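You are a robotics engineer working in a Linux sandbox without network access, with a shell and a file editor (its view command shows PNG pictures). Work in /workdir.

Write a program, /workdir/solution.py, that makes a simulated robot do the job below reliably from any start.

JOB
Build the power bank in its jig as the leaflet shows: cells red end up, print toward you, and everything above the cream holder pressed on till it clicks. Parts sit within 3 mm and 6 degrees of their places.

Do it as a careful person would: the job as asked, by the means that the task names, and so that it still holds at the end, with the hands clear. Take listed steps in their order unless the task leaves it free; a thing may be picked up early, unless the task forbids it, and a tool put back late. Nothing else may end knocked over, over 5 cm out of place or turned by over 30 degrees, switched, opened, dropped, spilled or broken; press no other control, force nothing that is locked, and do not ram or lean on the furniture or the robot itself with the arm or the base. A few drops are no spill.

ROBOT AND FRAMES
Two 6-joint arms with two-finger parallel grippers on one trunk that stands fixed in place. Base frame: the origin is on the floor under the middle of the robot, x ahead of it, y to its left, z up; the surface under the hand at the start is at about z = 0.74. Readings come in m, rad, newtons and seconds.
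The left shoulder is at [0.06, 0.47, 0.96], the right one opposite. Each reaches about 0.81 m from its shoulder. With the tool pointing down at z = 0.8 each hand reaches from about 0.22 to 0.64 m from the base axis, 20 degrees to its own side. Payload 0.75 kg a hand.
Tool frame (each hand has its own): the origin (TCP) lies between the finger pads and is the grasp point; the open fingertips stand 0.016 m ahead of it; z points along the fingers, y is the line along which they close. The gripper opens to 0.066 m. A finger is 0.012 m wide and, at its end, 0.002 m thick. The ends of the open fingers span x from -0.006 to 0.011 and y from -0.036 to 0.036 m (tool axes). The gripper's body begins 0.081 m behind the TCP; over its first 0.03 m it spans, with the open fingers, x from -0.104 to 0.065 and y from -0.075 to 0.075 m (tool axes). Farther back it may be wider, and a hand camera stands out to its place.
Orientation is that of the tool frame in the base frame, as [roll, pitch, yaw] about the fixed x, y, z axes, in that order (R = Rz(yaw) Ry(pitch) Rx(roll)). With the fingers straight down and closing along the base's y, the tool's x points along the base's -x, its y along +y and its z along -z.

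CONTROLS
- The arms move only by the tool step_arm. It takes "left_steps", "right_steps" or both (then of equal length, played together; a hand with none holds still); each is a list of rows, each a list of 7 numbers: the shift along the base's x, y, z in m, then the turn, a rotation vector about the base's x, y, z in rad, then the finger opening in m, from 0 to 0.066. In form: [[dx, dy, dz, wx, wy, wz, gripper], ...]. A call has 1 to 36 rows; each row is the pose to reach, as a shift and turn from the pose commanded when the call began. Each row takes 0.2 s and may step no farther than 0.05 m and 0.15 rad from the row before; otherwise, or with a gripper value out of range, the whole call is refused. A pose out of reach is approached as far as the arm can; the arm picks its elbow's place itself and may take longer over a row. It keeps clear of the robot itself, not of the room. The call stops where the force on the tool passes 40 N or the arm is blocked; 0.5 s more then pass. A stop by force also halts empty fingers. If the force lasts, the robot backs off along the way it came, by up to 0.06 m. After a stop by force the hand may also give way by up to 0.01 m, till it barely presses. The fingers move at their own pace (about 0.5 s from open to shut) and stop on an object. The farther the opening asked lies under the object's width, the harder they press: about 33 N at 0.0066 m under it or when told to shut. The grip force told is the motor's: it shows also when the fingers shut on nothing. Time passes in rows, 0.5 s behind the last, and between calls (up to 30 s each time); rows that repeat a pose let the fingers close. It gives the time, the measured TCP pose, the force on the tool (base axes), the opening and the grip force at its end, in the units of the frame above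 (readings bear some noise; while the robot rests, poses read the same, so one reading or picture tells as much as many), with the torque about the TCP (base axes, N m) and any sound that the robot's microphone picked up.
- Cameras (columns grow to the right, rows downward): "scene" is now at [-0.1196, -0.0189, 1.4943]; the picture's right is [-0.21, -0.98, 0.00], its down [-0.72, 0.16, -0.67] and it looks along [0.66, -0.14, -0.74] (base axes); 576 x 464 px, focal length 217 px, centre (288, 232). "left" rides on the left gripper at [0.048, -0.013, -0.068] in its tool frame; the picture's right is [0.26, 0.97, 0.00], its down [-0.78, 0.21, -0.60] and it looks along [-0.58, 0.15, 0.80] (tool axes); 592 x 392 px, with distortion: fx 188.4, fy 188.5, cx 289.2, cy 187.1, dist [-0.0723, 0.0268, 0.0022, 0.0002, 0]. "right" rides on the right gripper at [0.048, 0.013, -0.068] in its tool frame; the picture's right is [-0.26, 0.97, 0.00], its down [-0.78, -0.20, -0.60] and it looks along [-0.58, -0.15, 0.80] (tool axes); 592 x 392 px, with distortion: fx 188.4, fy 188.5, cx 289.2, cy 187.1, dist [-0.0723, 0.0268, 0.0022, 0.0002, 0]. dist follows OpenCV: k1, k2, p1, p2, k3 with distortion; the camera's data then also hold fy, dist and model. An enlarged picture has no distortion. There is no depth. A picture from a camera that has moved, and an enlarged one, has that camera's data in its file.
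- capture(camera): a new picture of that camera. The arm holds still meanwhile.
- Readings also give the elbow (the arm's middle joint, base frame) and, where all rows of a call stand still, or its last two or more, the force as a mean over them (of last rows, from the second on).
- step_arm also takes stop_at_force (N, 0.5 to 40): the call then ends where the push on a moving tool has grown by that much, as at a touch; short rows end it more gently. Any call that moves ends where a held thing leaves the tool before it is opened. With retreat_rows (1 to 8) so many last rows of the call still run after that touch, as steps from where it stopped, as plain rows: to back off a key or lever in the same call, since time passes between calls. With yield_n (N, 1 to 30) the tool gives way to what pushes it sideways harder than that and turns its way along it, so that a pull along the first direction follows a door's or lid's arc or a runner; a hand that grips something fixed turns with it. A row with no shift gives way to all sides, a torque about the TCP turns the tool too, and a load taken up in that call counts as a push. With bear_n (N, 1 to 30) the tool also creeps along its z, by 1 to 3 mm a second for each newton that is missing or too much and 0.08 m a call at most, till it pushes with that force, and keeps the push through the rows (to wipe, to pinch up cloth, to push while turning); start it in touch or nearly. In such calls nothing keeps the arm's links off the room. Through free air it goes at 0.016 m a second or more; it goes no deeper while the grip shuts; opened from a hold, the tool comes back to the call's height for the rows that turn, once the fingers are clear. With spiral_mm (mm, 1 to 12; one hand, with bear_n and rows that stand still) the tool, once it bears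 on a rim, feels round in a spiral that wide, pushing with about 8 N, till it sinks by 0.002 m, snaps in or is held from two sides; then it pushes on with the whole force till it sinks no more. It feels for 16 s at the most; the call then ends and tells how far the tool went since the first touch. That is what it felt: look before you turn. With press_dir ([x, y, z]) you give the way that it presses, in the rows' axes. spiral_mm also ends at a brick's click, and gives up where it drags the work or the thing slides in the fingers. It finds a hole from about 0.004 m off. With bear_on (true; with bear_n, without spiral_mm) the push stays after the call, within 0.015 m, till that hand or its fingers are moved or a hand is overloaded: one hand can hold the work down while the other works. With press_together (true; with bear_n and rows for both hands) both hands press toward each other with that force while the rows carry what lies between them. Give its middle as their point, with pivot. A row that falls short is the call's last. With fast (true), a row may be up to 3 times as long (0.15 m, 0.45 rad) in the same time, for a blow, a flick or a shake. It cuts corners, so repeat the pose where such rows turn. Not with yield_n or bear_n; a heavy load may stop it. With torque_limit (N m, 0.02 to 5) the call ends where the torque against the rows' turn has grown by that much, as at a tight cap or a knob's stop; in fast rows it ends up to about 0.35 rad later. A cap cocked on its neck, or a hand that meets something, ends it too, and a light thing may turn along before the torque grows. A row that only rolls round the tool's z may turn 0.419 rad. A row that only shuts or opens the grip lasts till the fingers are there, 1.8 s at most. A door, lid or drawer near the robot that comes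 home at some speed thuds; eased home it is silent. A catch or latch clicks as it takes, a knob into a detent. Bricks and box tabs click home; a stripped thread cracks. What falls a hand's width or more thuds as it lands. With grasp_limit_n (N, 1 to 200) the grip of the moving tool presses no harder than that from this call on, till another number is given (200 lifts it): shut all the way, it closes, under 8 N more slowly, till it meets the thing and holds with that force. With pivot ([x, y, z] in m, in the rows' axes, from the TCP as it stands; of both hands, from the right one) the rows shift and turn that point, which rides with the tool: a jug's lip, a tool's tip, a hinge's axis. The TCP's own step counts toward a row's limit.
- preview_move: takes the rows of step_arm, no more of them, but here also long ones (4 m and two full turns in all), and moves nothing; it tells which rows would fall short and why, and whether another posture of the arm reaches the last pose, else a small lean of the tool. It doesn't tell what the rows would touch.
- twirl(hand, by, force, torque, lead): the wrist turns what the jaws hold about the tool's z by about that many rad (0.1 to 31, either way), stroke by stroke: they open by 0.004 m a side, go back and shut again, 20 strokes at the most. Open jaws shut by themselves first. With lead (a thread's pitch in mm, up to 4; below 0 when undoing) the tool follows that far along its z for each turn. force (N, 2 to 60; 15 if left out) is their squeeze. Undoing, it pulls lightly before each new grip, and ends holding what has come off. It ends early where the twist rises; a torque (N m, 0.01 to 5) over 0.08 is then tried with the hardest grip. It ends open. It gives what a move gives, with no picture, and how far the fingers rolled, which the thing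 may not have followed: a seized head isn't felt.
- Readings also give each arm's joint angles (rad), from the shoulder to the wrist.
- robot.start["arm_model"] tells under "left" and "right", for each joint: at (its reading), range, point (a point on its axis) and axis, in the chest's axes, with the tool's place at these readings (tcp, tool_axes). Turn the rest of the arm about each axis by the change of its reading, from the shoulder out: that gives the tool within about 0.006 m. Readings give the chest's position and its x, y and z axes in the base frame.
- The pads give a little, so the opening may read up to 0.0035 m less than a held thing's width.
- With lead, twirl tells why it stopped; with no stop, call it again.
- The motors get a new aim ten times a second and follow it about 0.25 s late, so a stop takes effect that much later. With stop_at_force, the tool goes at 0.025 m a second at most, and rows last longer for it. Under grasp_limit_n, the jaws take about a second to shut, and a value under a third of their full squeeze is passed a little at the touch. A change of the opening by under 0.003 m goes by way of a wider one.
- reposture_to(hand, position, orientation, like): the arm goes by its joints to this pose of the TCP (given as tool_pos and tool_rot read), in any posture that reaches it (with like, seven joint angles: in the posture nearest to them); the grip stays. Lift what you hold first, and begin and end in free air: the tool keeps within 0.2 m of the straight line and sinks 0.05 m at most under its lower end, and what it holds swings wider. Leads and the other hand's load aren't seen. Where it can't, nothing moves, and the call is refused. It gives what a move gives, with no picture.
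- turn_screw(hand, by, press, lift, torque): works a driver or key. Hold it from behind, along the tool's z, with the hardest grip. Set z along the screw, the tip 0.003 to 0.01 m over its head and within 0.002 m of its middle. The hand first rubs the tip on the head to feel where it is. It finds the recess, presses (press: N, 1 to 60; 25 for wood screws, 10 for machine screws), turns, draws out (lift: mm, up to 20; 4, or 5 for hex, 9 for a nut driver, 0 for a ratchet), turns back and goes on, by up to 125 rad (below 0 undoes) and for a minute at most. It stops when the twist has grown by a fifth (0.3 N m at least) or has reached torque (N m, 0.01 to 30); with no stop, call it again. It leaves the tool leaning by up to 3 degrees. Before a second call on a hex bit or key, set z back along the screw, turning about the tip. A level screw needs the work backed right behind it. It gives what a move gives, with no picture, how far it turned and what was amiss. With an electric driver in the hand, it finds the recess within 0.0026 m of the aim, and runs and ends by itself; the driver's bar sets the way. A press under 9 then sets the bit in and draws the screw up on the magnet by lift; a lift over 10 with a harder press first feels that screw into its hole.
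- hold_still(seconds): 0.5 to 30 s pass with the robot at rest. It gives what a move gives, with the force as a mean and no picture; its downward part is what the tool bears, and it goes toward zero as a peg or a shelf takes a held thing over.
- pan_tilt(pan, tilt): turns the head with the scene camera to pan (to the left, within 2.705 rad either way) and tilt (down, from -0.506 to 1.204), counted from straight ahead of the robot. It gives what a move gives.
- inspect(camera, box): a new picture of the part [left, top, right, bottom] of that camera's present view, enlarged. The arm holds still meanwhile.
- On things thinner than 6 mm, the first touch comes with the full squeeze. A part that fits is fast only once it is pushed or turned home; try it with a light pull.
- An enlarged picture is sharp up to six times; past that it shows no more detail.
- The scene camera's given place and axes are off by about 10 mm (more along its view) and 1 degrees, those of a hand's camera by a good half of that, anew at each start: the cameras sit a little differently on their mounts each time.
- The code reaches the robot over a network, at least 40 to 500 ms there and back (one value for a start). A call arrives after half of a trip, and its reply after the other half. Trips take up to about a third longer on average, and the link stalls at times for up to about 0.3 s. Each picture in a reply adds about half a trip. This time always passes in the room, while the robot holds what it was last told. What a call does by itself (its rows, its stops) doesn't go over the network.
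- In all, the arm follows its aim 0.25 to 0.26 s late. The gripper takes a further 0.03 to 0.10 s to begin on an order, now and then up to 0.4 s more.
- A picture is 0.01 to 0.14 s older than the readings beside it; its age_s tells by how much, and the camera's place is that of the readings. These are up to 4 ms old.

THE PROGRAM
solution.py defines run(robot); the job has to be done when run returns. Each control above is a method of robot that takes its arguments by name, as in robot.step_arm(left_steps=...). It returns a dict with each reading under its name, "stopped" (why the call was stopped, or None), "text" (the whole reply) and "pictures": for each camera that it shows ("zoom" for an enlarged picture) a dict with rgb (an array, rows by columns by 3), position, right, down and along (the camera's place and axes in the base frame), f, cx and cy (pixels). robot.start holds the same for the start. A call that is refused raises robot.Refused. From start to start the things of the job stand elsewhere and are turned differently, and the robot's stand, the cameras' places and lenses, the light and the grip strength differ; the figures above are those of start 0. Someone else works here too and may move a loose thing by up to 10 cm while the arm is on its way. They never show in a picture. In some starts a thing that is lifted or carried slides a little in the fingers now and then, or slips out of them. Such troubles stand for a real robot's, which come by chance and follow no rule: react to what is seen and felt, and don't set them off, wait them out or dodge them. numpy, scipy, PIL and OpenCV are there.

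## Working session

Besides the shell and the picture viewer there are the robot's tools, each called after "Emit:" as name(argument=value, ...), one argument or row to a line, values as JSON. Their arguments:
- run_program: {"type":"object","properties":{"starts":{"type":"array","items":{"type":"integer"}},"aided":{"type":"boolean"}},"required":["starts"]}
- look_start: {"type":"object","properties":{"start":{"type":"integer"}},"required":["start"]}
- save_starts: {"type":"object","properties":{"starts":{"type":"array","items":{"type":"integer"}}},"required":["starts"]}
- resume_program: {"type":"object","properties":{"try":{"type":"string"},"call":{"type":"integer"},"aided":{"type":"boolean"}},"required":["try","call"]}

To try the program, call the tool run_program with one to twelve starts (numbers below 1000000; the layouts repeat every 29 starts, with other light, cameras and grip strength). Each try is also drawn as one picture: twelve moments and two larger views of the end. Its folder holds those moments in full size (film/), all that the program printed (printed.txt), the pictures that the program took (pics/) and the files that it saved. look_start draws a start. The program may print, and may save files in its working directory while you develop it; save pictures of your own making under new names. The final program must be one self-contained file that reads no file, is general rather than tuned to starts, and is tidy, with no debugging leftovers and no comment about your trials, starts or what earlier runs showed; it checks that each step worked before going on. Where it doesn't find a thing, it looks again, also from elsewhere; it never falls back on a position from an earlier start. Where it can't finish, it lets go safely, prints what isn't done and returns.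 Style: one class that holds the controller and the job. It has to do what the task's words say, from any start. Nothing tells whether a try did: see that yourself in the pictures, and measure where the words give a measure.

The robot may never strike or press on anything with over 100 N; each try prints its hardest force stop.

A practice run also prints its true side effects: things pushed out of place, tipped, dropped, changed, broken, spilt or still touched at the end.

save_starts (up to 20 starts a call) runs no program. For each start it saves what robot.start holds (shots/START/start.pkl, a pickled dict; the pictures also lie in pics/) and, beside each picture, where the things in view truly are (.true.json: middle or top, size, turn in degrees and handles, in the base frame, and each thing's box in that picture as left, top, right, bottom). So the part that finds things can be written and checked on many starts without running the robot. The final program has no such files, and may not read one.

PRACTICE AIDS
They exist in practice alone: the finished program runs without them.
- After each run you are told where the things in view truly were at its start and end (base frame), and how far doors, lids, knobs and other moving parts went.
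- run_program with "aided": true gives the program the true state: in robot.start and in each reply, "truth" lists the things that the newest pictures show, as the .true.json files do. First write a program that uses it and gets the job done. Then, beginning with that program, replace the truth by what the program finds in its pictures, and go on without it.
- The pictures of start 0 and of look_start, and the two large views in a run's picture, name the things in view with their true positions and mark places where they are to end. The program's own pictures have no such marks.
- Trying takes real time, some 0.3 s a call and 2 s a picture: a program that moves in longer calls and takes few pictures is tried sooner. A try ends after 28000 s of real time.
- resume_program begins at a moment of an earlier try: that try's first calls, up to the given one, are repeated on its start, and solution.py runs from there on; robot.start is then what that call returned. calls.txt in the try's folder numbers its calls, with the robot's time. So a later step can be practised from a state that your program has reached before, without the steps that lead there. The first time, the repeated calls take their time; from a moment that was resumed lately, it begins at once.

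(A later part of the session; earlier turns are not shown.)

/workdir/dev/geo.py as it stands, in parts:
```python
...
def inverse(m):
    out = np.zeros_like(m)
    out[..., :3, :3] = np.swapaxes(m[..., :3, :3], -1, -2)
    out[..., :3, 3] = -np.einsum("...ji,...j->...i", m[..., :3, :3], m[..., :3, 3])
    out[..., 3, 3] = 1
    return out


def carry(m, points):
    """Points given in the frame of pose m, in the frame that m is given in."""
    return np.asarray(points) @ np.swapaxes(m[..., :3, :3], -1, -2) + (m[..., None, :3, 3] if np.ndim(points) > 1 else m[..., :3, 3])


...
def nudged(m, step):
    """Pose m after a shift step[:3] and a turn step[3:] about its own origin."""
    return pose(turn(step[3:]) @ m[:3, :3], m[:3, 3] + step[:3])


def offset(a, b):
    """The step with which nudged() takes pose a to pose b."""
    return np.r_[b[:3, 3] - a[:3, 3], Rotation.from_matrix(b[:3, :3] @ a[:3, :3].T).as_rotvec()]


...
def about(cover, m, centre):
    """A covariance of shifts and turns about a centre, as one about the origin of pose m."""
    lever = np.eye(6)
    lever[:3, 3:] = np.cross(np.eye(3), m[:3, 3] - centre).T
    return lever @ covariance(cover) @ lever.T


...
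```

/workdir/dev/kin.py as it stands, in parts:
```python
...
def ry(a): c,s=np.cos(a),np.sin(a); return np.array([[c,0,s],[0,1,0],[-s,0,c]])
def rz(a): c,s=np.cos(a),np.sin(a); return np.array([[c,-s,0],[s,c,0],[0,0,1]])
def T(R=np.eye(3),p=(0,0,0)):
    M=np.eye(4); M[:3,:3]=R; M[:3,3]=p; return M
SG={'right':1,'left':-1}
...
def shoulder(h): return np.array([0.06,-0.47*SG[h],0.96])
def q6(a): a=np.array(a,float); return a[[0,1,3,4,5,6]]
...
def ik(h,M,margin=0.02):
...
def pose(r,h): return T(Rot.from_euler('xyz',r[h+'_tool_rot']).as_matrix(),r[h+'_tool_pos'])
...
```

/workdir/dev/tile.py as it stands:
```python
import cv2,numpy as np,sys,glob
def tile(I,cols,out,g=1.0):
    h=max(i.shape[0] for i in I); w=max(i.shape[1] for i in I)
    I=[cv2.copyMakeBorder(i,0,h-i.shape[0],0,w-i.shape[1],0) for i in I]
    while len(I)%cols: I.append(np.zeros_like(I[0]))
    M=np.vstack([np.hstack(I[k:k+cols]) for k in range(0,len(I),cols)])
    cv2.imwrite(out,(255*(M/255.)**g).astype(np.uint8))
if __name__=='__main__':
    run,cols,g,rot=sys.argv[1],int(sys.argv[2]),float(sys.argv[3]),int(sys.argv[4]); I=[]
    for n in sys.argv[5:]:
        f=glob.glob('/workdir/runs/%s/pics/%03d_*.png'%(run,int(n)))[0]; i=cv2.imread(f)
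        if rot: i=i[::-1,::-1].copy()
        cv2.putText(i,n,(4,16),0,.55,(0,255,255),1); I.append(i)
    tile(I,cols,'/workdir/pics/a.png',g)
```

```bash
cd /workdir/dev; cat > m4.py <<'EOF'
from station import *
import kin
from scipy.optimize import least_squares
out=pickle.load(open('cal.pkl','rb'))
def frames(h,q):
    s=kin.SG[h]; sh=kin.shoulder(h); ax=[];pt=[]
    R=np.eye(3); ax.append(s*Z); pt.append(sh); R=kin.rz(s*q[0]); ax.append(R[:,1]); pt.append(sh); R=R@kin.ry(q[1]); el=sh+R@[.06,0,.3]; ax.append(R[:,1]); pt.append(el)
    R=R@kin.ry(q[2]); wr=el+R@[0,0,.3]; ax.append(s*R[:,2]); pt.append(wr); R=R@kin.rz(s*q[3]); ax.append(R[:,1]); pt.append(wr); R=R@kin.ry(q[4]); ax.append(s*R[:,2]); pt.append(wr); R=R@kin.rz(s*q[5])
    return np.array(ax),np.array(pt),pose(R,wr+R@[0,0,.1997])
def grav(h,q):
    ax,pt,M=frames(h,q); ms=[(1,.8,pt[1]+.7*(pt[2]-pt[1])),(2,.75,pt[2]+.55*(pt[3]-pt[2])),(5,.7,carry(M,[-.012,0,-.11]))]
    return np.array([sum(m*9.81*np.cross(c-pt[i],-Z)@ax[i] for k,m,c in ms if k>=i) for i in range(6)])
if __name__=='__main__':
  for run,O in out.items():
    for h in('right','left'):
        o=[x for x in O if x['cam']==h and x['match']>.5]
        Ks=[inverse(rpose(x['read'],h))@x['told'] for x in o]; K=nudged(Ks[0],np.mean([offset(Ks[0],k) for k in Ks],0))
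        if run=='008_start0' or h=='right': print(run,h,K[:3].round(4).T.ravel(),(np.std([offset(K,k) for k in Ks],0)*1e3).round(2))
        for x in o:
            q0=q6(x['read'][h+'_joint angles']); x['q']=min(kin.ik(h,x['told']@inverse(K),-.1),key=lambda q:abs(q-q0).sum()); x['g']=grav(h,x['q'])
        def res(p,mode):
            r=[]
            for x in o:
                dq=p[:6].copy()
                if mode>=1: dq+=p[18:24]*x['g']
                if mode>=2: dq+=p[24:30]*np.tanh(x['g']/.03)
                C=nudged(pose(None,kin.shoulder(h)),p[12:18])@pose(None,-kin.shoulder(h))@frames(h,x['q']+dq)[2]@K@nudged(np.eye(4),p[6:12])
                e=offset(x['m'],x['told']@inverse(C)@JW); x['e']=offset(C,x['true']); cov=np.linalg.inv(x['info'])+about([.0003]*3+[.002]*3,JW,x['told'][:3,3])
                r.append(np.linalg.solve(np.linalg.cholesky(cov),e))
            return np.r_[np.concatenate(r),p/np.array([.04]*6+[.005]*3+[.01]*3+[.002]*3+[.003]*3+[.02]*6+[.02]*6)]
        for mode in(0,1,2):
            f=least_squares(res,np.zeros(30),args=(mode,),loss='soft_l1',max_nfev=12); res(f.x,mode); E=np.array([x['e'] for x in o])
            print('  mode',mode,'cost %.0f'%f.cost,'rms',(E.std(0)*1e3).round(1),*([(f.x*1e3).round(1).reshape(5,6).tolist()] if mode==2 else []))
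EOF
time python3 m4.py
```

```text
008_start0 right [-2.557e-01  9.668e-01  4.000e-04 -7.761e-01 -2.050e-01 -5.963e-01
 -5.764e-01 -1.528e-01  8.027e-01  4.740e-02  1.250e-02 -6.780e-02] [0.21 0.3  0.16 0.92 0.96 0.68]
  mode 0 cost 288 rms [1.4 0.8 1.4 8.1 6.9 4.9]
  mode 1 cost 801 rms [ 2.2  2.1  2.3 13.3  9.4  8.6]
  mode 2 cost 732 rms [ 2.1  2.   2.1 11.7  9.9  9.8] [[-5.3, -0.7, -0.2, 8.7, 4.2, 3.7], [3.4, -3.8, 1.0, -0.9, -2.2, 2.7], [0.5, -0.7, 1.6, 4.6, 1.4, -5.1], [-0.0, 0.1, 1.0, -1.8, 0.6, -0.1], [0.0, -0.7, -0.2, -5.0, 1.1, -1.3]]
008_start0 left [ 2.554e-01  9.668e-01 -2.000e-04 -7.760e-01  2.049e-01 -5.965e-01
 -5.767e-01  1.525e-01  8.026e-01  4.740e-02 -1.270e-02 -6.850e-02] [0.46 0.4  0.25 0.76 1.22 0.45]
  mode 0 cost 26 rms [0.6 0.5 0.7 2.  2.1 1.5]
  mode 1 cost 242 rms [ 1.8  1.   1.1  5.5  9.8 11.2]
  mode 2 cost 185 rms [ 1.7  0.8  1.1  5.1  8.3 10.2] [[-0.7, 0.0, -0.9, 17.1, -14.0, 0.6], [-0.2, 0.5, -3.8, -3.6, 3.4, 1.8], [-5.7, 2.6, -8.0, -8.8, 7.4, 0.6], [-0.0, -0.4, -5.6, -1.0, -0.3, -0.0], [-0.0, 0.0, -0.9, 1.4, -1.4, -0.2]]
008_start2 right [-2.566e-01  9.665e-01 -1.000e-04 -7.759e-01 -2.060e-01 -5.963e-01
 -5.763e-01 -1.530e-01  8.028e-01  4.750e-02  1.270e-02 -6.800e-02] [0.26 0.37 0.2  1.12 1.12 0.73]
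  mode 0 cost 214 rms [1.5 1.4 0.9 7.7 7.9 5.8]
  mode 1 cost 151 rms [1.1 1.2 1.2 5.3 4.6 2.9]
  mode 2 cost 156 rms [1.1 1.3 1.1 5.4 4.7 2.6] [[-0.2, 0.1, -0.0, 15.2, 14.9, -13.4], [-0.9, 3.8, -8.8, 0.7, 7.2, -11.1], [3.8, -3.0, 3.6, 2.0, 1.3, -0.7], [-0.0, 0.1, -0.0, -1.1, 1.1, -0.0], [-0.0, 0.1, -0.0, -0.1, 1.1, -1.4]]
  mode 0 cost 13 rms [0.6 0.5 0.8 1.7 2.1 1.1]
  mode 1 cost 25 rms [0.8 0.6 0.9 2.4 2.5 1.9]
  mode 2 cost 26 rms [0.8 0.6 1.  2.4 2.5 2. ] [[-3.2, -0.4, -0.9, 16.2, 16.0, -1.1], [0.7, -2.7, 8.8, -1.2, -3.0, -0.9], [1.8, 1.5, -0.0, -3.3, 1.7, 2.7], [-0.0, 0.3, 0.3, -0.4, 0.1, -0.0], [-0.0, -0.4, -0.9, -0.2, 0.2, -0.9]]
008_start7 right [-2.557e-01  9.668e-01 -2.000e-04 -7.758e-01 -2.053e-01 -5.966e-01
 -5.768e-01 -1.524e-01  8.025e-01  4.750e-02  1.260e-02 -6.800e-02] [0.21 0.27 0.15 0.93 0.95 0.55]
  mode 0 cost 151 rms [2.4 1.2 1.4 4.1 6.8 7.6]
  mode 1 cost 906 rms [ 2.3  1.3  2.2  9.5 11.4 15.1]
  mode 2 cost 884 rms [ 2.3  1.3  2.4  9.2 11.2 15.7] [[-4.8, -0.7, 1.0, 3.2, 3.2, 3.8], [3.6, 3.6, -2.7, -0.8, -1.1, 3.6], [-2.4, -4.1, 4.3, 2.6, 0.3, -4.7], [-0.0, -0.3, 4.2, -0.6, 0.4, -0.0], [-0.0, -0.7, 1.0, -2.2, 0.7, -1.0]]
  mode 0 cost 14 rms [0.6 0.6 0.9 1.7 2.5 1.2]
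  mode 1 cost 18 rms [0.6 0.6 0.8 1.7 2.4 1.3]
  mode 2 cost 14 rms [0.6 0.6 0.8 1.6 2.7 1.1] [[-7.8, 2.4, -5.8, 28.3, 1.3, -22.3], [-0.0, -2.4, -0.3, -1.2, -3.6, 14.5], [-2.3, 2.1, -1.3, -2.3, 2.7, 0.2], [0.0, -0.3, 0.4, 1.2, -3.9, -0.8], [0.0, 2.1, -4.9, -0.4, 0.5, 0.2]]
real	0m23.655s
user	0m23.773s
sys	0m0.039s
```

```bash
cd /workdir/dev; cat > m5.py <<'EOF'
from m4 import *
np.set_printoptions(linewidth=200,suppress=True)
def solve(h,o,K,mode):
    sd=np.array([.05]*6+[.005]*3+[.01]*3+[.002]*3+[.003]*3+[.02 if mode>=1 else 1e-7]*6+[.02 if mode>=2 else 1e-7]*6+[.002 if mode>=3 else 1e-7]*6); p=np.zeros(36)
    for it in range(6):
        H=np.diag(1/sd**2); g=-p/sd**2; E=[];cost=0
        for x in o:
            sg=np.tanh(x['g']/.02); dq=p[:6]+p[18:24]*x['g']+p[24:30]*sg+p[30:]*x['fr']
            ax,pt,M=frames(h,x['q']+dq); C=nudged(pose(None,kin.shoulder(h)),p[12:18])@pose(None,-kin.shoulder(h))@M@K@nudged(np.eye(4),p[6:12]); c=C[:3,3]
            Jq=np.vstack([np.cross(ax,c-pt).T,ax.T]); Jk=np.kron(np.eye(2),C[:3,:3]); Jb=np.eye(6); Jb[:3,3:]=np.cross(np.eye(3),c-kin.shoulder(h)).T
            J=np.c_[Jq,Jk,Jb,Jq*x['g'],Jq*sg,Jq*x['fr']]
            e=offset(C,x['true']); lev=np.eye(6); lev[:3,3:]=np.cross(np.eye(3),c-x['m'][:3,3]).T
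            cov=lev@np.linalg.inv(x['info'])@lev.T+np.diag([.0002]*3+[.001]*3)**2; Wt=np.linalg.inv(cov); d=e@Wt@e; w=1/(1+d/20) if it>0 else 1
            H+=w*J.T@Wt@J; g+=w*J.T@Wt@e; E.append(e); cost+=20*np.log1p(d/20); x['e']=e; x['d']=d; x['eq']=np.linalg.solve(Jq.T@Wt@Jq+np.eye(6)/.02**2,Jq.T@Wt@e)
        p+=np.linalg.solve(H,g)
    return p,np.array(E),cost,np.sqrt(np.diag(np.linalg.inv(H)))
if __name__=='__main__':
  for run,O in out.items():
    for h in('right','left'):
        o=[x for x in O if x['cam']==h and x['match']>.5]
        K=pose(Rotation.from_matrix(np.array([[-.2557*kin.SG[h],.9668,0],[-.776,-.2052*kin.SG[h],-.5964],[-.5766,-.1526*kin.SG[h],.8027]]).T).as_matrix(),[.0475,.0127*kin.SG[h],-.068])
        for x in o:
            q0=q6(x['read'][h+'_joint angles']); x['q']=min(kin.ik(h,x['told']@inverse(K),-.1),key=lambda q:abs(q-q0).sum()); x['g']=grav(h,x['q'])
            qc=min(kin.ik(h,x['read']['cmd'][h],-.1),key=lambda q:abs(q-q0).sum()); x['fr']=(qc-x['q'])/.01
        for mode in(0,1,2,3):
            p,E,cost,sd=solve(h,o,K,mode)
            print(run,h,mode,'cost %.0f'%cost,'rms',(E.std(0)*1e3).round(1),*([(p*1e3).round(1).reshape(6,6).tolist()] if mode in(0,3) else []))
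            if mode==0 and run=='008_start0' and h=='right':
                for x in o[::2]: print('   ',x['k'],x['q'].round(2),x['g'].round(2),round(x['d']),(x['eq']*1e3).round(0))
EOF
time python3 m5.py
```

```text
008_start0 right 0 cost 43 rms [0.7 0.5 0.3 1.4 3.  0.7] [[-11.6, -1.7, 6.7, 44.5, 17.3, -3.9], [0.1, -3.8, 0.9, -3.5, -0.7, 1.9], [4.5, -3.3, 0.6, 3.2, -1.2, -0.0], [0.0, -0.0, -0.0, 0.0, -0.0, 0.0], [0.0, -0.0, 0.0, 0.0, -0.0, 0.0], [-0.0, -0.0, 0.0, -0.0, 0.0, 0.0]]
    16 [ 0.82  0.61  1.24 -0.07  1.14  0.38] [ 0.    7.68  3.3   0.06  0.16 -0.  ] 1 [-0.  3. -5. -0.  4.  0.]
    23 [ 1.07  0.35  1.6  -0.65  1.09 -0.19] [ 0.    6.37  3.2   0.28  0.07 -0.05] 1 [ 0.  1. -2.  2.  2. -2.]
    30 [ 0.81  0.2   1.75  0.1   0.89 -0.51] [ 0.    5.64  3.29 -0.08  0.25 -0.  ] 1 [-1.  0. -2.  2.  3. -2.]
    37 [ 0.47  0.1   1.88  0.25  0.71 -1.98] [ 0.    5.04  3.26 -0.16  0.23 -0.04] 0 [-0.  1. -2. -0.  2.  1.]
    43 [ 0.11  0.1   1.97  0.94  1.03 -2.84] [ 0.    4.72  2.94 -0.42 -0.14 -0.05] 0 [-1.  1. -1. -0.  2.  1.]
    50 [ 0.15  0.59  1.34  0.98  1.26 -2.37] [ 0.    7.37  3.09 -0.5  -0.14 -0.04] 2 [-2.  2. -3. -0.  4.  1.]
    57 [ 0.27  0.42  1.6   0.91  0.99 -1.65] [ 0.    6.63  3.13 -0.41 -0.04  0.  ] 1 [-2.  1. -1.  2.  3. -1.]
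    64 [ 0.43  0.8   1.05  0.65  0.92 -1.86] [ 0.    8.46  3.39 -0.35  0.13 -0.03] 2 [-1.  2. -3.  2.  4. -1.]
    71 [ 0.83  0.5   1.3   0.    1.1  -2.64] [ 0.    7.13  3.27 -0.04  0.08 -0.01] 2 [ 4. -4.  5. -6. -5.  5.]
    78 [ 0.53  0.28  1.85 -2.64 -0.8  -0.09] [ 0.    5.63  2.86 -0.2  -0.01 -0.03] 2 [ 1. -3.  3. -1.  2. -0.]
    85 [0.24 0.82 1.01 1.1  1.6  1.55] [ 0.    8.19  3.06 -0.49 -0.16 -0.02] 1 [-1.  1. -1.  0.  2. -0.]
    93 [ 0.63  0.84  1.05 -0.06  0.47 -2.57] [ 0.    8.68  3.49 -0.02  0.38 -0.03] 1 [ 1. -2.  4. -5. -4.  3.]
    122 [ 0.64  0.86  1.05 -0.06  0.47 -2.56] [ 0.    8.71  3.46 -0.02  0.37 -0.03] 2 [ 1.  0.  1. -4. -3.  3.]
    144 [ 0.64  0.85  1.05 -0.06  0.49 -2.57] [ 0.    8.7   3.46 -0.02  0.37 -0.03] 2 [ 1.  0.  2. -4. -4.  3.]
    151 [ 0.65  0.86  1.02 -0.08  0.49 -2.55] [ 0.    8.75  3.5  -0.02  0.38 -0.03] 1 [ 1. -1.  3. -4. -4.  3.]
    157 [ 0.64  0.84  1.11 -0.08  0.44 -2.55] [ 0.    8.61  3.42 -0.02  0.37 -0.03] 1 [ 1. -0.  3. -2. -4.  3.]
008_start0 right 1 cost 34 rms [0.7 0.5 0.3 1.3 2.7 0.6]
008_start0 right 2 cost 33 rms [0.7 0.4 0.3 1.2 2.7 0.6]
008_start0 right 3 cost 31 rms [0.7 0.5 0.3 1.2 2.6 0.7] [[-11.8, -1.9, 5.7, 44.7, 17.8, -1.5], [-0.1, -3.3, 0.3, -3.3, 0.8, 0.1], [4.6, -3.0, 0.5, 2.3, -0.1, -0.0], [0.0, 0.0, -0.1, -2.7, -8.4, 2.0], [0.0, -0.3, 0.9, 0.1, 0.6, 0.6], [-0.2, -0.0, -0.2, -0.2, -0.4, 0.3]]
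008_start0 left 0 cost 44 rms [0.6 0.6 0.6 1.6 2.  1.3] [[-10.1, -1.6, -5.1, 30.4, -33.8, -15.1], [-1.1, -1.0, -2.9, -0.8, 4.9, 2.8], [-7.6, 1.6, 0.3, -3.8, 6.9, 0.0], [0.0, -0.0, -0.0, -0.0, 0.0, -0.0], [0.0, -0.0, -0.0, -0.0, -0.0, -0.0], [-0.0, 0.0, -0.0, -0.0, -0.0, -0.0]]
008_start0 left 1 cost 38 rms [0.6 0.6 0.6 1.7 2.  1.3]
008_start0 left 2 cost 38 rms [0.6 0.6 0.6 1.7 2.  1.3]
008_start0 left 3 cost 36 rms [0.6 0.6 0.6 1.7 1.9 1.3] [[-9.3, 1.9, -2.7, 30.2, -33.7, -13.4], [-1.1, -1.1, -2.8, -0.9, 4.3, 3.1], [-7.6, 2.2, 0.7, -4.0, 6.3, 0.0], [0.0, -0.1, -1.4, -0.4, 1.9, 0.6], [0.0, 0.3, -0.4, 0.1, 0.0, -0.2], [-0.3, 0.2, -0.1, -0.1, -0.1, -0.2]]
008_start2 right 0 cost 39 rms [0.5 0.5 0.9 2.2 1.4 1. ] [[-6.2, -2.7, 3.4, 20.4, 20.7, -39.2], [-1.2, 4.9, -11.1, -1.3, -0.4, -1.9], [4.2, -0.4, -0.6, 3.1, -0.4, -0.0], [0.0, -0.0, -0.0, 0.0, -0.0, -0.0], [0.0, -0.0, 0.0, -0.0, -0.0, -0.0], [0.0, -0.0, 0.0, -0.0, 0.0, -0.0]]
008_start2 right 1 cost 35 rms [0.5 0.5 0.9 2.1 1.3 1.1]
008_start2 right 2 cost 34 rms [0.5 0.5 0.9 2.1 1.3 1. ]
008_start2 right 3 cost 32 rms [0.5 0.5 0.9 2.1 1.3 1. ] [[-6.1, -0.6, 8.7, 20.6, 20.8, -39.2], [-1.2, 5.1, -11.3, -1.4, -0.3, -1.8], [4.2, -0.5, -0.4, 3.4, -1.1, -0.0], [0.0, 0.1, -2.4, -0.3, -1.3, 1.2], [0.0, -0.1, 1.4, -0.2, 0.3, -0.3], [0.2, 0.0, 0.2, -0.3, 0.7, -0.2]]
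008_start2 left 0 cost 24 rms [0.5 0.5 0.8 1.5 2.  0.9] [[-6.3, 3.5, -5.2, 17.7, 19.2, -3.4], [0.8, -2.5, 7.8, -3.4, -3.0, -2.5], [1.6, 1.4, -0.3, -1.1, 1.4, 0.0], [0.0, -0.0, -0.0, -0.0, 0.0, -0.0], [0.0, 0.0, -0.0, -0.0, 0.0, -0.0], [-0.0, -0.0, 0.0, 0.0, -0.0, -0.0]]
008_start2 left 1 cost 23 rms [0.5 0.5 0.8 1.4 2.  0.8]
008_start2 left 2 cost 23 rms [0.5 0.5 0.8 1.4 2.  0.8]
008_start2 left 3 cost 22 rms [0.5 0.5 0.8 1.4 2.  0.8] [[-6.2, 2.5, -2.9, 17.8, 19.3, -3.4], [0.8, -2.5, 7.7, -3.3, -2.9, -2.5], [1.6, 1.5, -0.5, -0.8, 1.4, 0.0], [0.0, 0.0, -0.7, -1.9, -0.2, -1.2], [0.0, 0.4, -0.5, 0.2, 0.1, -0.1], [-0.2, -0.1, -0.1, -0.0, -0.2, -0.3]]
008_start7 right 0 cost 98 rms [1.8 0.6 1.1 1.9 6.3 1.2] [[-5.2, -8.4, 9.5, 22.9, 37.7, 33.7], [3.3, 5.5, -7.0, -3.1, -1.6, 0.2], [9.3, -2.4, -0.1, 3.3, 3.5, -0.0], [0.0, -0.0, -0.0, 0.0, -0.0, 0.0], [0.0, -0.0, 0.0, 0.0, -0.0, 0.0], [-0.0, 0.0, -0.0, -0.0, 0.0, 0.0]]
008_start7 right 1 cost 88 rms [1.8 0.6 1.2 1.8 6.4 1.1]
008_start7 right 2 cost 88 rms [1.8 0.6 1.2 1.8 6.4 1.1]
008_start7 right 3 cost 84 rms [1.8 0.6 1.1 1.8 6.4 1.1] [[-6.0, -6.2, 9.5, 22.9, 37.9, 33.7], [3.3, 5.8, -7.3, -3.2, -1.0, -0.5], [9.3, -1.8, -0.2, 4.5, 2.5, -0.0], [0.0, 0.0, -0.3, 2.5, -1.8, 2.4], [0.0, -1.0, 1.5, -0.5, -0.3, 0.1], [-0.5, -0.1, -0.0, -0.7, 0.3, 0.0]]
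008_start7 left 0 cost 34 rms [0.7 0.7 0.9 1.7 2.6 1.3] [[-8.1, 0.4, -8.6, 28.1, 1.2, -35.5], [-0.5, -2.6, -0.1, -1.3, 3.5, 3.9], [-2.3, 2.1, -1.1, -2.2, 3.9, 0.0], [0.0, -0.0, 0.0, 0.0, -0.0, -0.0], [0.0, 0.0, -0.0, -0.0, 0.0, 0.0], [0.0, 0.0, -0.0, -0.0, -0.0, -0.0]]
008_start7 left 1 cost 31 rms [0.7 0.7 0.8 1.7 2.7 1.2]
008_start7 left 2 cost 30 rms [0.7 0.7 0.8 1.6 2.7 1.2]
008_start7 left 3 cost 29 rms [0.7 0.6 0.8 1.6 2.7 1.1] [[-8.2, 3.8, -9.7, 28.3, 1.4, -35.2], [-0.6, -2.5, -0.2, -1.2, 3.7, 4.3], [-2.6, 2.1, -1.0, -2.3, 2.9, 0.0], [0.0, -0.2, 0.4, 0.4, -2.8, -5.6], [0.0, 0.6, -1.5, -0.2, 0.4, 0.6], [0.1, 0.1, 0.1, -0.2, 0.1, -0.7]]
real	0m1.360s
user	0m1.514s
sys	0m0.048s
```

```bash
cd /workdir/dev; cat > m6.py <<'EOF'
from m4 import *
import matplotlib
EOF
cat > m6.py <<'EOF'
from m4 import *
np.set_printoptions(linewidth=200,suppress=True,precision=2)
for run in out:
  L=pickle.load(open('../runs/%s/log.pkl'%run,'rb'))
  for h in('right','left'):
    rows=[];pq=None
    for e in L[2:]:
        if h+'_tool_pos' not in e: continue
        q=q6(e[h+'_joint angles']); S=kin.ik(h,e['cmd'][h],-.1); c=min(S,key=lambda s:abs(s-q).sum())
        mv=e['kw'].get('hand')==h or h+'_steps' in e['kw']
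        if mv and pq is not None: dq=q-pq
        if mv or pq is None: pq=q
        if e['call']=='hold_still' and not mv and 'dq' in dir() and np.abs(dq).max()>.05:
            ax,pt,M=frames(h,q); J=np.vstack([np.cross(ax,M[:3,3]-pt).T,ax.T]); f=np.r_[e.get(h+'_mean force',e[h+'_force']),e[h+'_torque']]
            rows.append((c-q,J.T@f,grav(h,q),dq)); dq=np.zeros(6)
    E,Tq,G,DQ=[np.array(x) for x in zip(*rows)]
    print(run,h,len(E))
    for i in range(6):
        A=np.c_[E[:,i],G[:,i]]; k=np.linalg.lstsq(A,Tq[:,i],rcond=None)[0]
        ok=abs(DQ[:,i])>.03; B=np.c_[G[ok,i],np.sign(DQ[ok,i]),np.sign(DQ[ok,i])*abs(G[ok,i])]; b=np.linalg.lstsq(B,E[ok,i],rcond=None)[0]
        print('  j',i,'kp,g',k,'res',round((A@k-Tq[:,i]).std(),2),' err=g,sign,sign|g| (mrad)',b*1e3,'res',round((B@b-E[ok,i]).std()*1e3,1),'range',(np.percentile(E[:,i],[0,100])*1e3).round())
EOF
python3 m6.py | head -29; python3 tile.py 008_start0 4 0.6 0 $(ls ../runs/008_start0/pics/*zoom.png | xargs -n1 basename | cut -c1-3 | head -4)
```

```text
008_start0 right 25
  j 0 kp,g [-11.22   0.  ] res 0.77  err=g,sign,sign|g| (mrad) [0.  3.2 0. ] res 2.3 range [-6.  7.]
  j 1 kp,g [-30.64  -0.05] res 0.6  err=g,sign,sign|g| (mrad) [-3.13  3.27  1.22] res 1.4 range [-42.  -6.]
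  j 2 kp,g [-232.68   -0.56] res 1.09  err=g,sign,sign|g| (mrad) [-2.47 11.91 -1.81] res 3.0 range [-18.   5.]
  j 3 kp,g [-18.49   0.04] res 0.28  err=g,sign,sign|g| (mrad) [-17.54   0.44   4.75] res 2.1 range [-9. 12.]
  j 4 kp,g [-29.19  -0.93] res 1.45  err=g,sign,sign|g| (mrad) [-10.01   1.79  -9.79] res 3.2 range [-9.  7.]
  j 5 kp,g [-11.76  -0.36] res 0.05  err=g,sign,sign|g| (mrad) [-39.9    6.44 -17.61] res 3.0 range [-10.  11.]
008_start0 left 22
  j 0 kp,g [-7.09  0.  ] res 0.78  err=g,sign,sign|g| (mrad) [0.   2.25 0.  ] res 2.3 range [-5.  7.]
  j 1 kp,g [10.74  0.08] res 1.03  err=g,sign,sign|g| (mrad) [-3.12  3.9   1.16] res 3.3 range [-43.  -5.]
  j 2 kp,g [-162.99   -0.33] res 1.79  err=g,sign,sign|g| (mrad) [-2.06 28.82 -7.76] res 8.6 range [-27.  20.]
  j 3 kp,g [-17.53  -0.5 ] res 0.19  err=g,sign,sign|g| (mrad) [-17.26  -1.18  11.48] res 3.1 range [-10.  14.]
  j 4 kp,g [41.84 -0.89] res 1.99  err=g,sign,sign|g| (mrad) [-30.15   3.95 -24.1 ] res 3.7 range [-16.  10.]
  j 5 kp,g [-9.91 -1.27] res 0.04  err=g,sign,sign|g| (mrad) [-63.41   7.72 -50.96] res 3.1 range [-11.  16.]
008_start2 right 24
  j 0 kp,g [-61.26   0.  ] res 0.7  err=g,sign,sign|g| (mrad) [0.   2.84 0.  ] res 2.3 range [-7.  6.]
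  j 1 kp,g [12.03  0.11] res 0.79  err=g,sign,sign|g| (mrad) [-3.21  1.23  1.67] res 1.0 range [-39.  -9.]
  j 2 kp,g [-258.85   -0.55] res 0.91  err=g,sign,sign|g| (mrad) [-2.62 16.82 -2.55] res 2.0 range [-19.   4.]
  j 3 kp,g [8.91 0.22] res 0.17  err=g,sign,sign|g| (mrad) [-17.81   2.63  -6.04] res 4.4 range [-9. 22.]
  j 4 kp,g [182.61   0.29] res 1.72  err=g,sign,sign|g| (mrad) [-11.66   1.62   3.74] res 2.2 range [-9.  6.]
  j 5 kp,g [-8.16 -0.13] res 0.06  err=g,sign,sign|g| (mrad) [ 10.81   2.8  -17.51] res 5.5 range [-15.  10.]
008_start2 left 22
  j 0 kp,g [-55.29   0.  ] res 0.58  err=g,sign,sign|g| (mrad) [0.   2.32 0.  ] res 2.1 range [-6.  5.]
  j 1 kp,g [-30.59  -0.04] res 0.79  err=g,sign,sign|g| (mrad) [-3.11  9.54  0.39] res 1.6 range [-38.  -4.]
  j 2 kp,g [-227.85   -0.52] res 1.1  err=g,sign,sign|g| (mrad) [-2.37 11.39 -1.73] res 3.3 range [-19.   2.]
  j 3 kp,g [4.47 0.02] res 0.2  err=g,sign,sign|g| (mrad) [-14.74   3.37  -5.09] res 3.3 range [-10.  14.]
  j 4 kp,g [60.32  1.91] res 1.41  err=g,sign,sign|g| (mrad) [-10.55   1.22   1.96] res 2.3 range [-7.  7.]
  j 5 kp,g [-9.49 -0.29] res 0.05  err=g,sign,sign|g| (mrad) [-2.54  4.3  -3.8 ] res 3.8 range [-15.   6.]
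008_start7 right 25
```

View /workdir/pics/a.png

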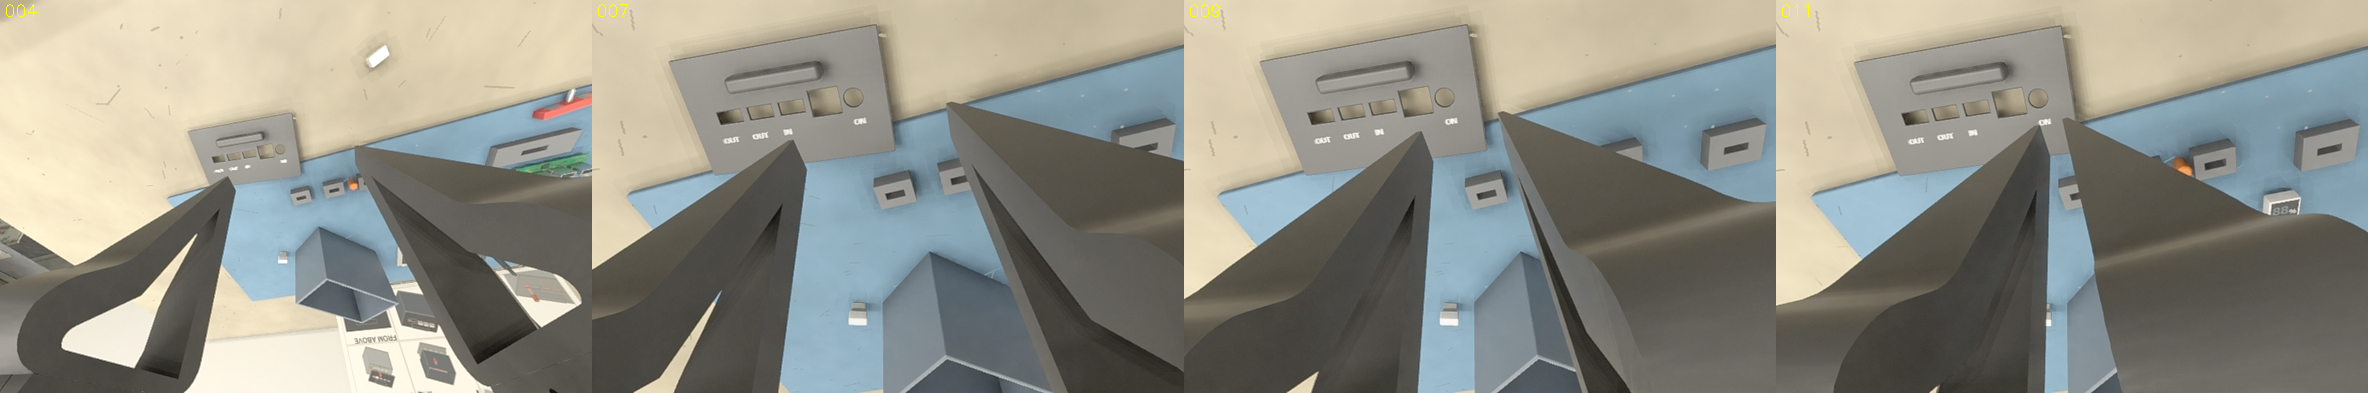

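```bash
cd /workdir; ls -la . dev runs
```

```text
.:
total 48
drwxr-xr-x  7 agent agent 4096 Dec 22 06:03 .
drwxr-xr-x 22 root  root  4096 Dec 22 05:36 ..
drwxr-xr-x  2 agent agent 4096 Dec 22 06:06 dev
-rw-r--r--  1 agent agent  243 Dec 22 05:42 mos.py
drwxr-xr-x  2 agent agent 4096 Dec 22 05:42 pics
drwxr-xr-x 18 agent agent 4096 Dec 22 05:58 runs
drwxr-xr-x 21 agent agent 4096 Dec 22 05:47 shots
-rw-r--r--  1 agent agent 7949 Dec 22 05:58 solution.py
drwxr-xr-x  3 agent agent 4096 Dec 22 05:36 start0
-rw-r--r--  1 agent agent  746 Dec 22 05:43 t1.py

dev:
total 600
drwxr-xr-x 2 agent agent   4096 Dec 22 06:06 .
drwxr-xr-x 7 agent agent   4096 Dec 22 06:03 ..
-rw-r--r-- 1 agent agent    602 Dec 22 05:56 base_ps.pkl
-rw-r--r-- 1 agent agent 509405 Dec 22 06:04 cal.pkl
-rw-r--r-- 1 agent agent    800 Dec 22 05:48 e1.py
-rw-r--r-- 1 agent agent   1231 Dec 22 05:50 e2.py
-rw-r--r-- 1 agent agent   2195 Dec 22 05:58 e3.py
-rw-r--r-- 1 agent agent  17608 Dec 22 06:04 geo.py
-rw-r--r-- 1 agent agent   5754 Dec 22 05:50 kin.py
-rw-r--r-- 1 agent agent   1406 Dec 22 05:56 m1.py
-rw-r--r-- 1 agent agent   2560 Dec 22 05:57 m2.py
-rw-r--r-- 1 agent agent    821 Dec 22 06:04 m3.py
-rw-r--r-- 1 agent agent   2419 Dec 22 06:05 m4.py
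-rw-r--r-- 1 agent agent   2304 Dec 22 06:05 m5.py
-rw-r--r-- 1 agent agent   1295 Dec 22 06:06 m6.py
-rw-r--r-- 1 agent agent   2060 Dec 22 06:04 station.py
-rw-r--r-- 1 agent agent   1269 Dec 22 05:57 station_P.pkl
-rw-r--r-- 1 agent agent   2108 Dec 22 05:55 t2.py
-rw-r--r-- 1 agent agent    627 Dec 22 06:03 t3.py
-rw-r--r-- 1 agent agent    752 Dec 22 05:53 tile.py
-rw-r--r-- 1 agent agent   3689 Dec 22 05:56 util.py

runs:
total 72
drwxr-xr-x 18 agent agent 4096 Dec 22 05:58 .
drwxr-xr-x  7 agent agent 4096 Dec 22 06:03 ..
drwxr-xr-x  3 agent agent 4096 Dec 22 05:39 002_start1
drwxr-xr-x  4 agent agent 4096 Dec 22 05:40 003_start0
drwxr-xr-x  4 agent agent 4096 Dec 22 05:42 004_start1
drwxr-xr-x  4 agent agent 4096 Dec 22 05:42 004_start2
drwxr-xr-x  4 agent agent 4096 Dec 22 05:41 004_start3
drwxr-xr-x  4 agent agent 4096 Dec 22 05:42 004_start4
drwxr-xr-x  4 agent agent 4096 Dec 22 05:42 004_start5
drwxr-xr-x  4 agent agent 4096 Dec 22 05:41 004_start6
drwxr-xr-x  4 agent agent 4096 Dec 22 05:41 004_start7
drwxr-xr-x  4 agent agent 4096 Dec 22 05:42 004_start8
drwxr-xr-x  4 agent agent 4096 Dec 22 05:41 004_start9
drwxr-xr-x  4 agent agent 4096 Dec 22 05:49 006_start0
drwxr-xr-x  4 agent agent 4096 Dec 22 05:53 007_start0
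drwxr-xr-x  4 agent agent 4096 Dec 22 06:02 008_start0
drwxr-xr-x  4 agent agent 4096 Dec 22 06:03 008_start2
drwxr-xr-x  4 agent agent 4096 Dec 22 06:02 008_start7
```

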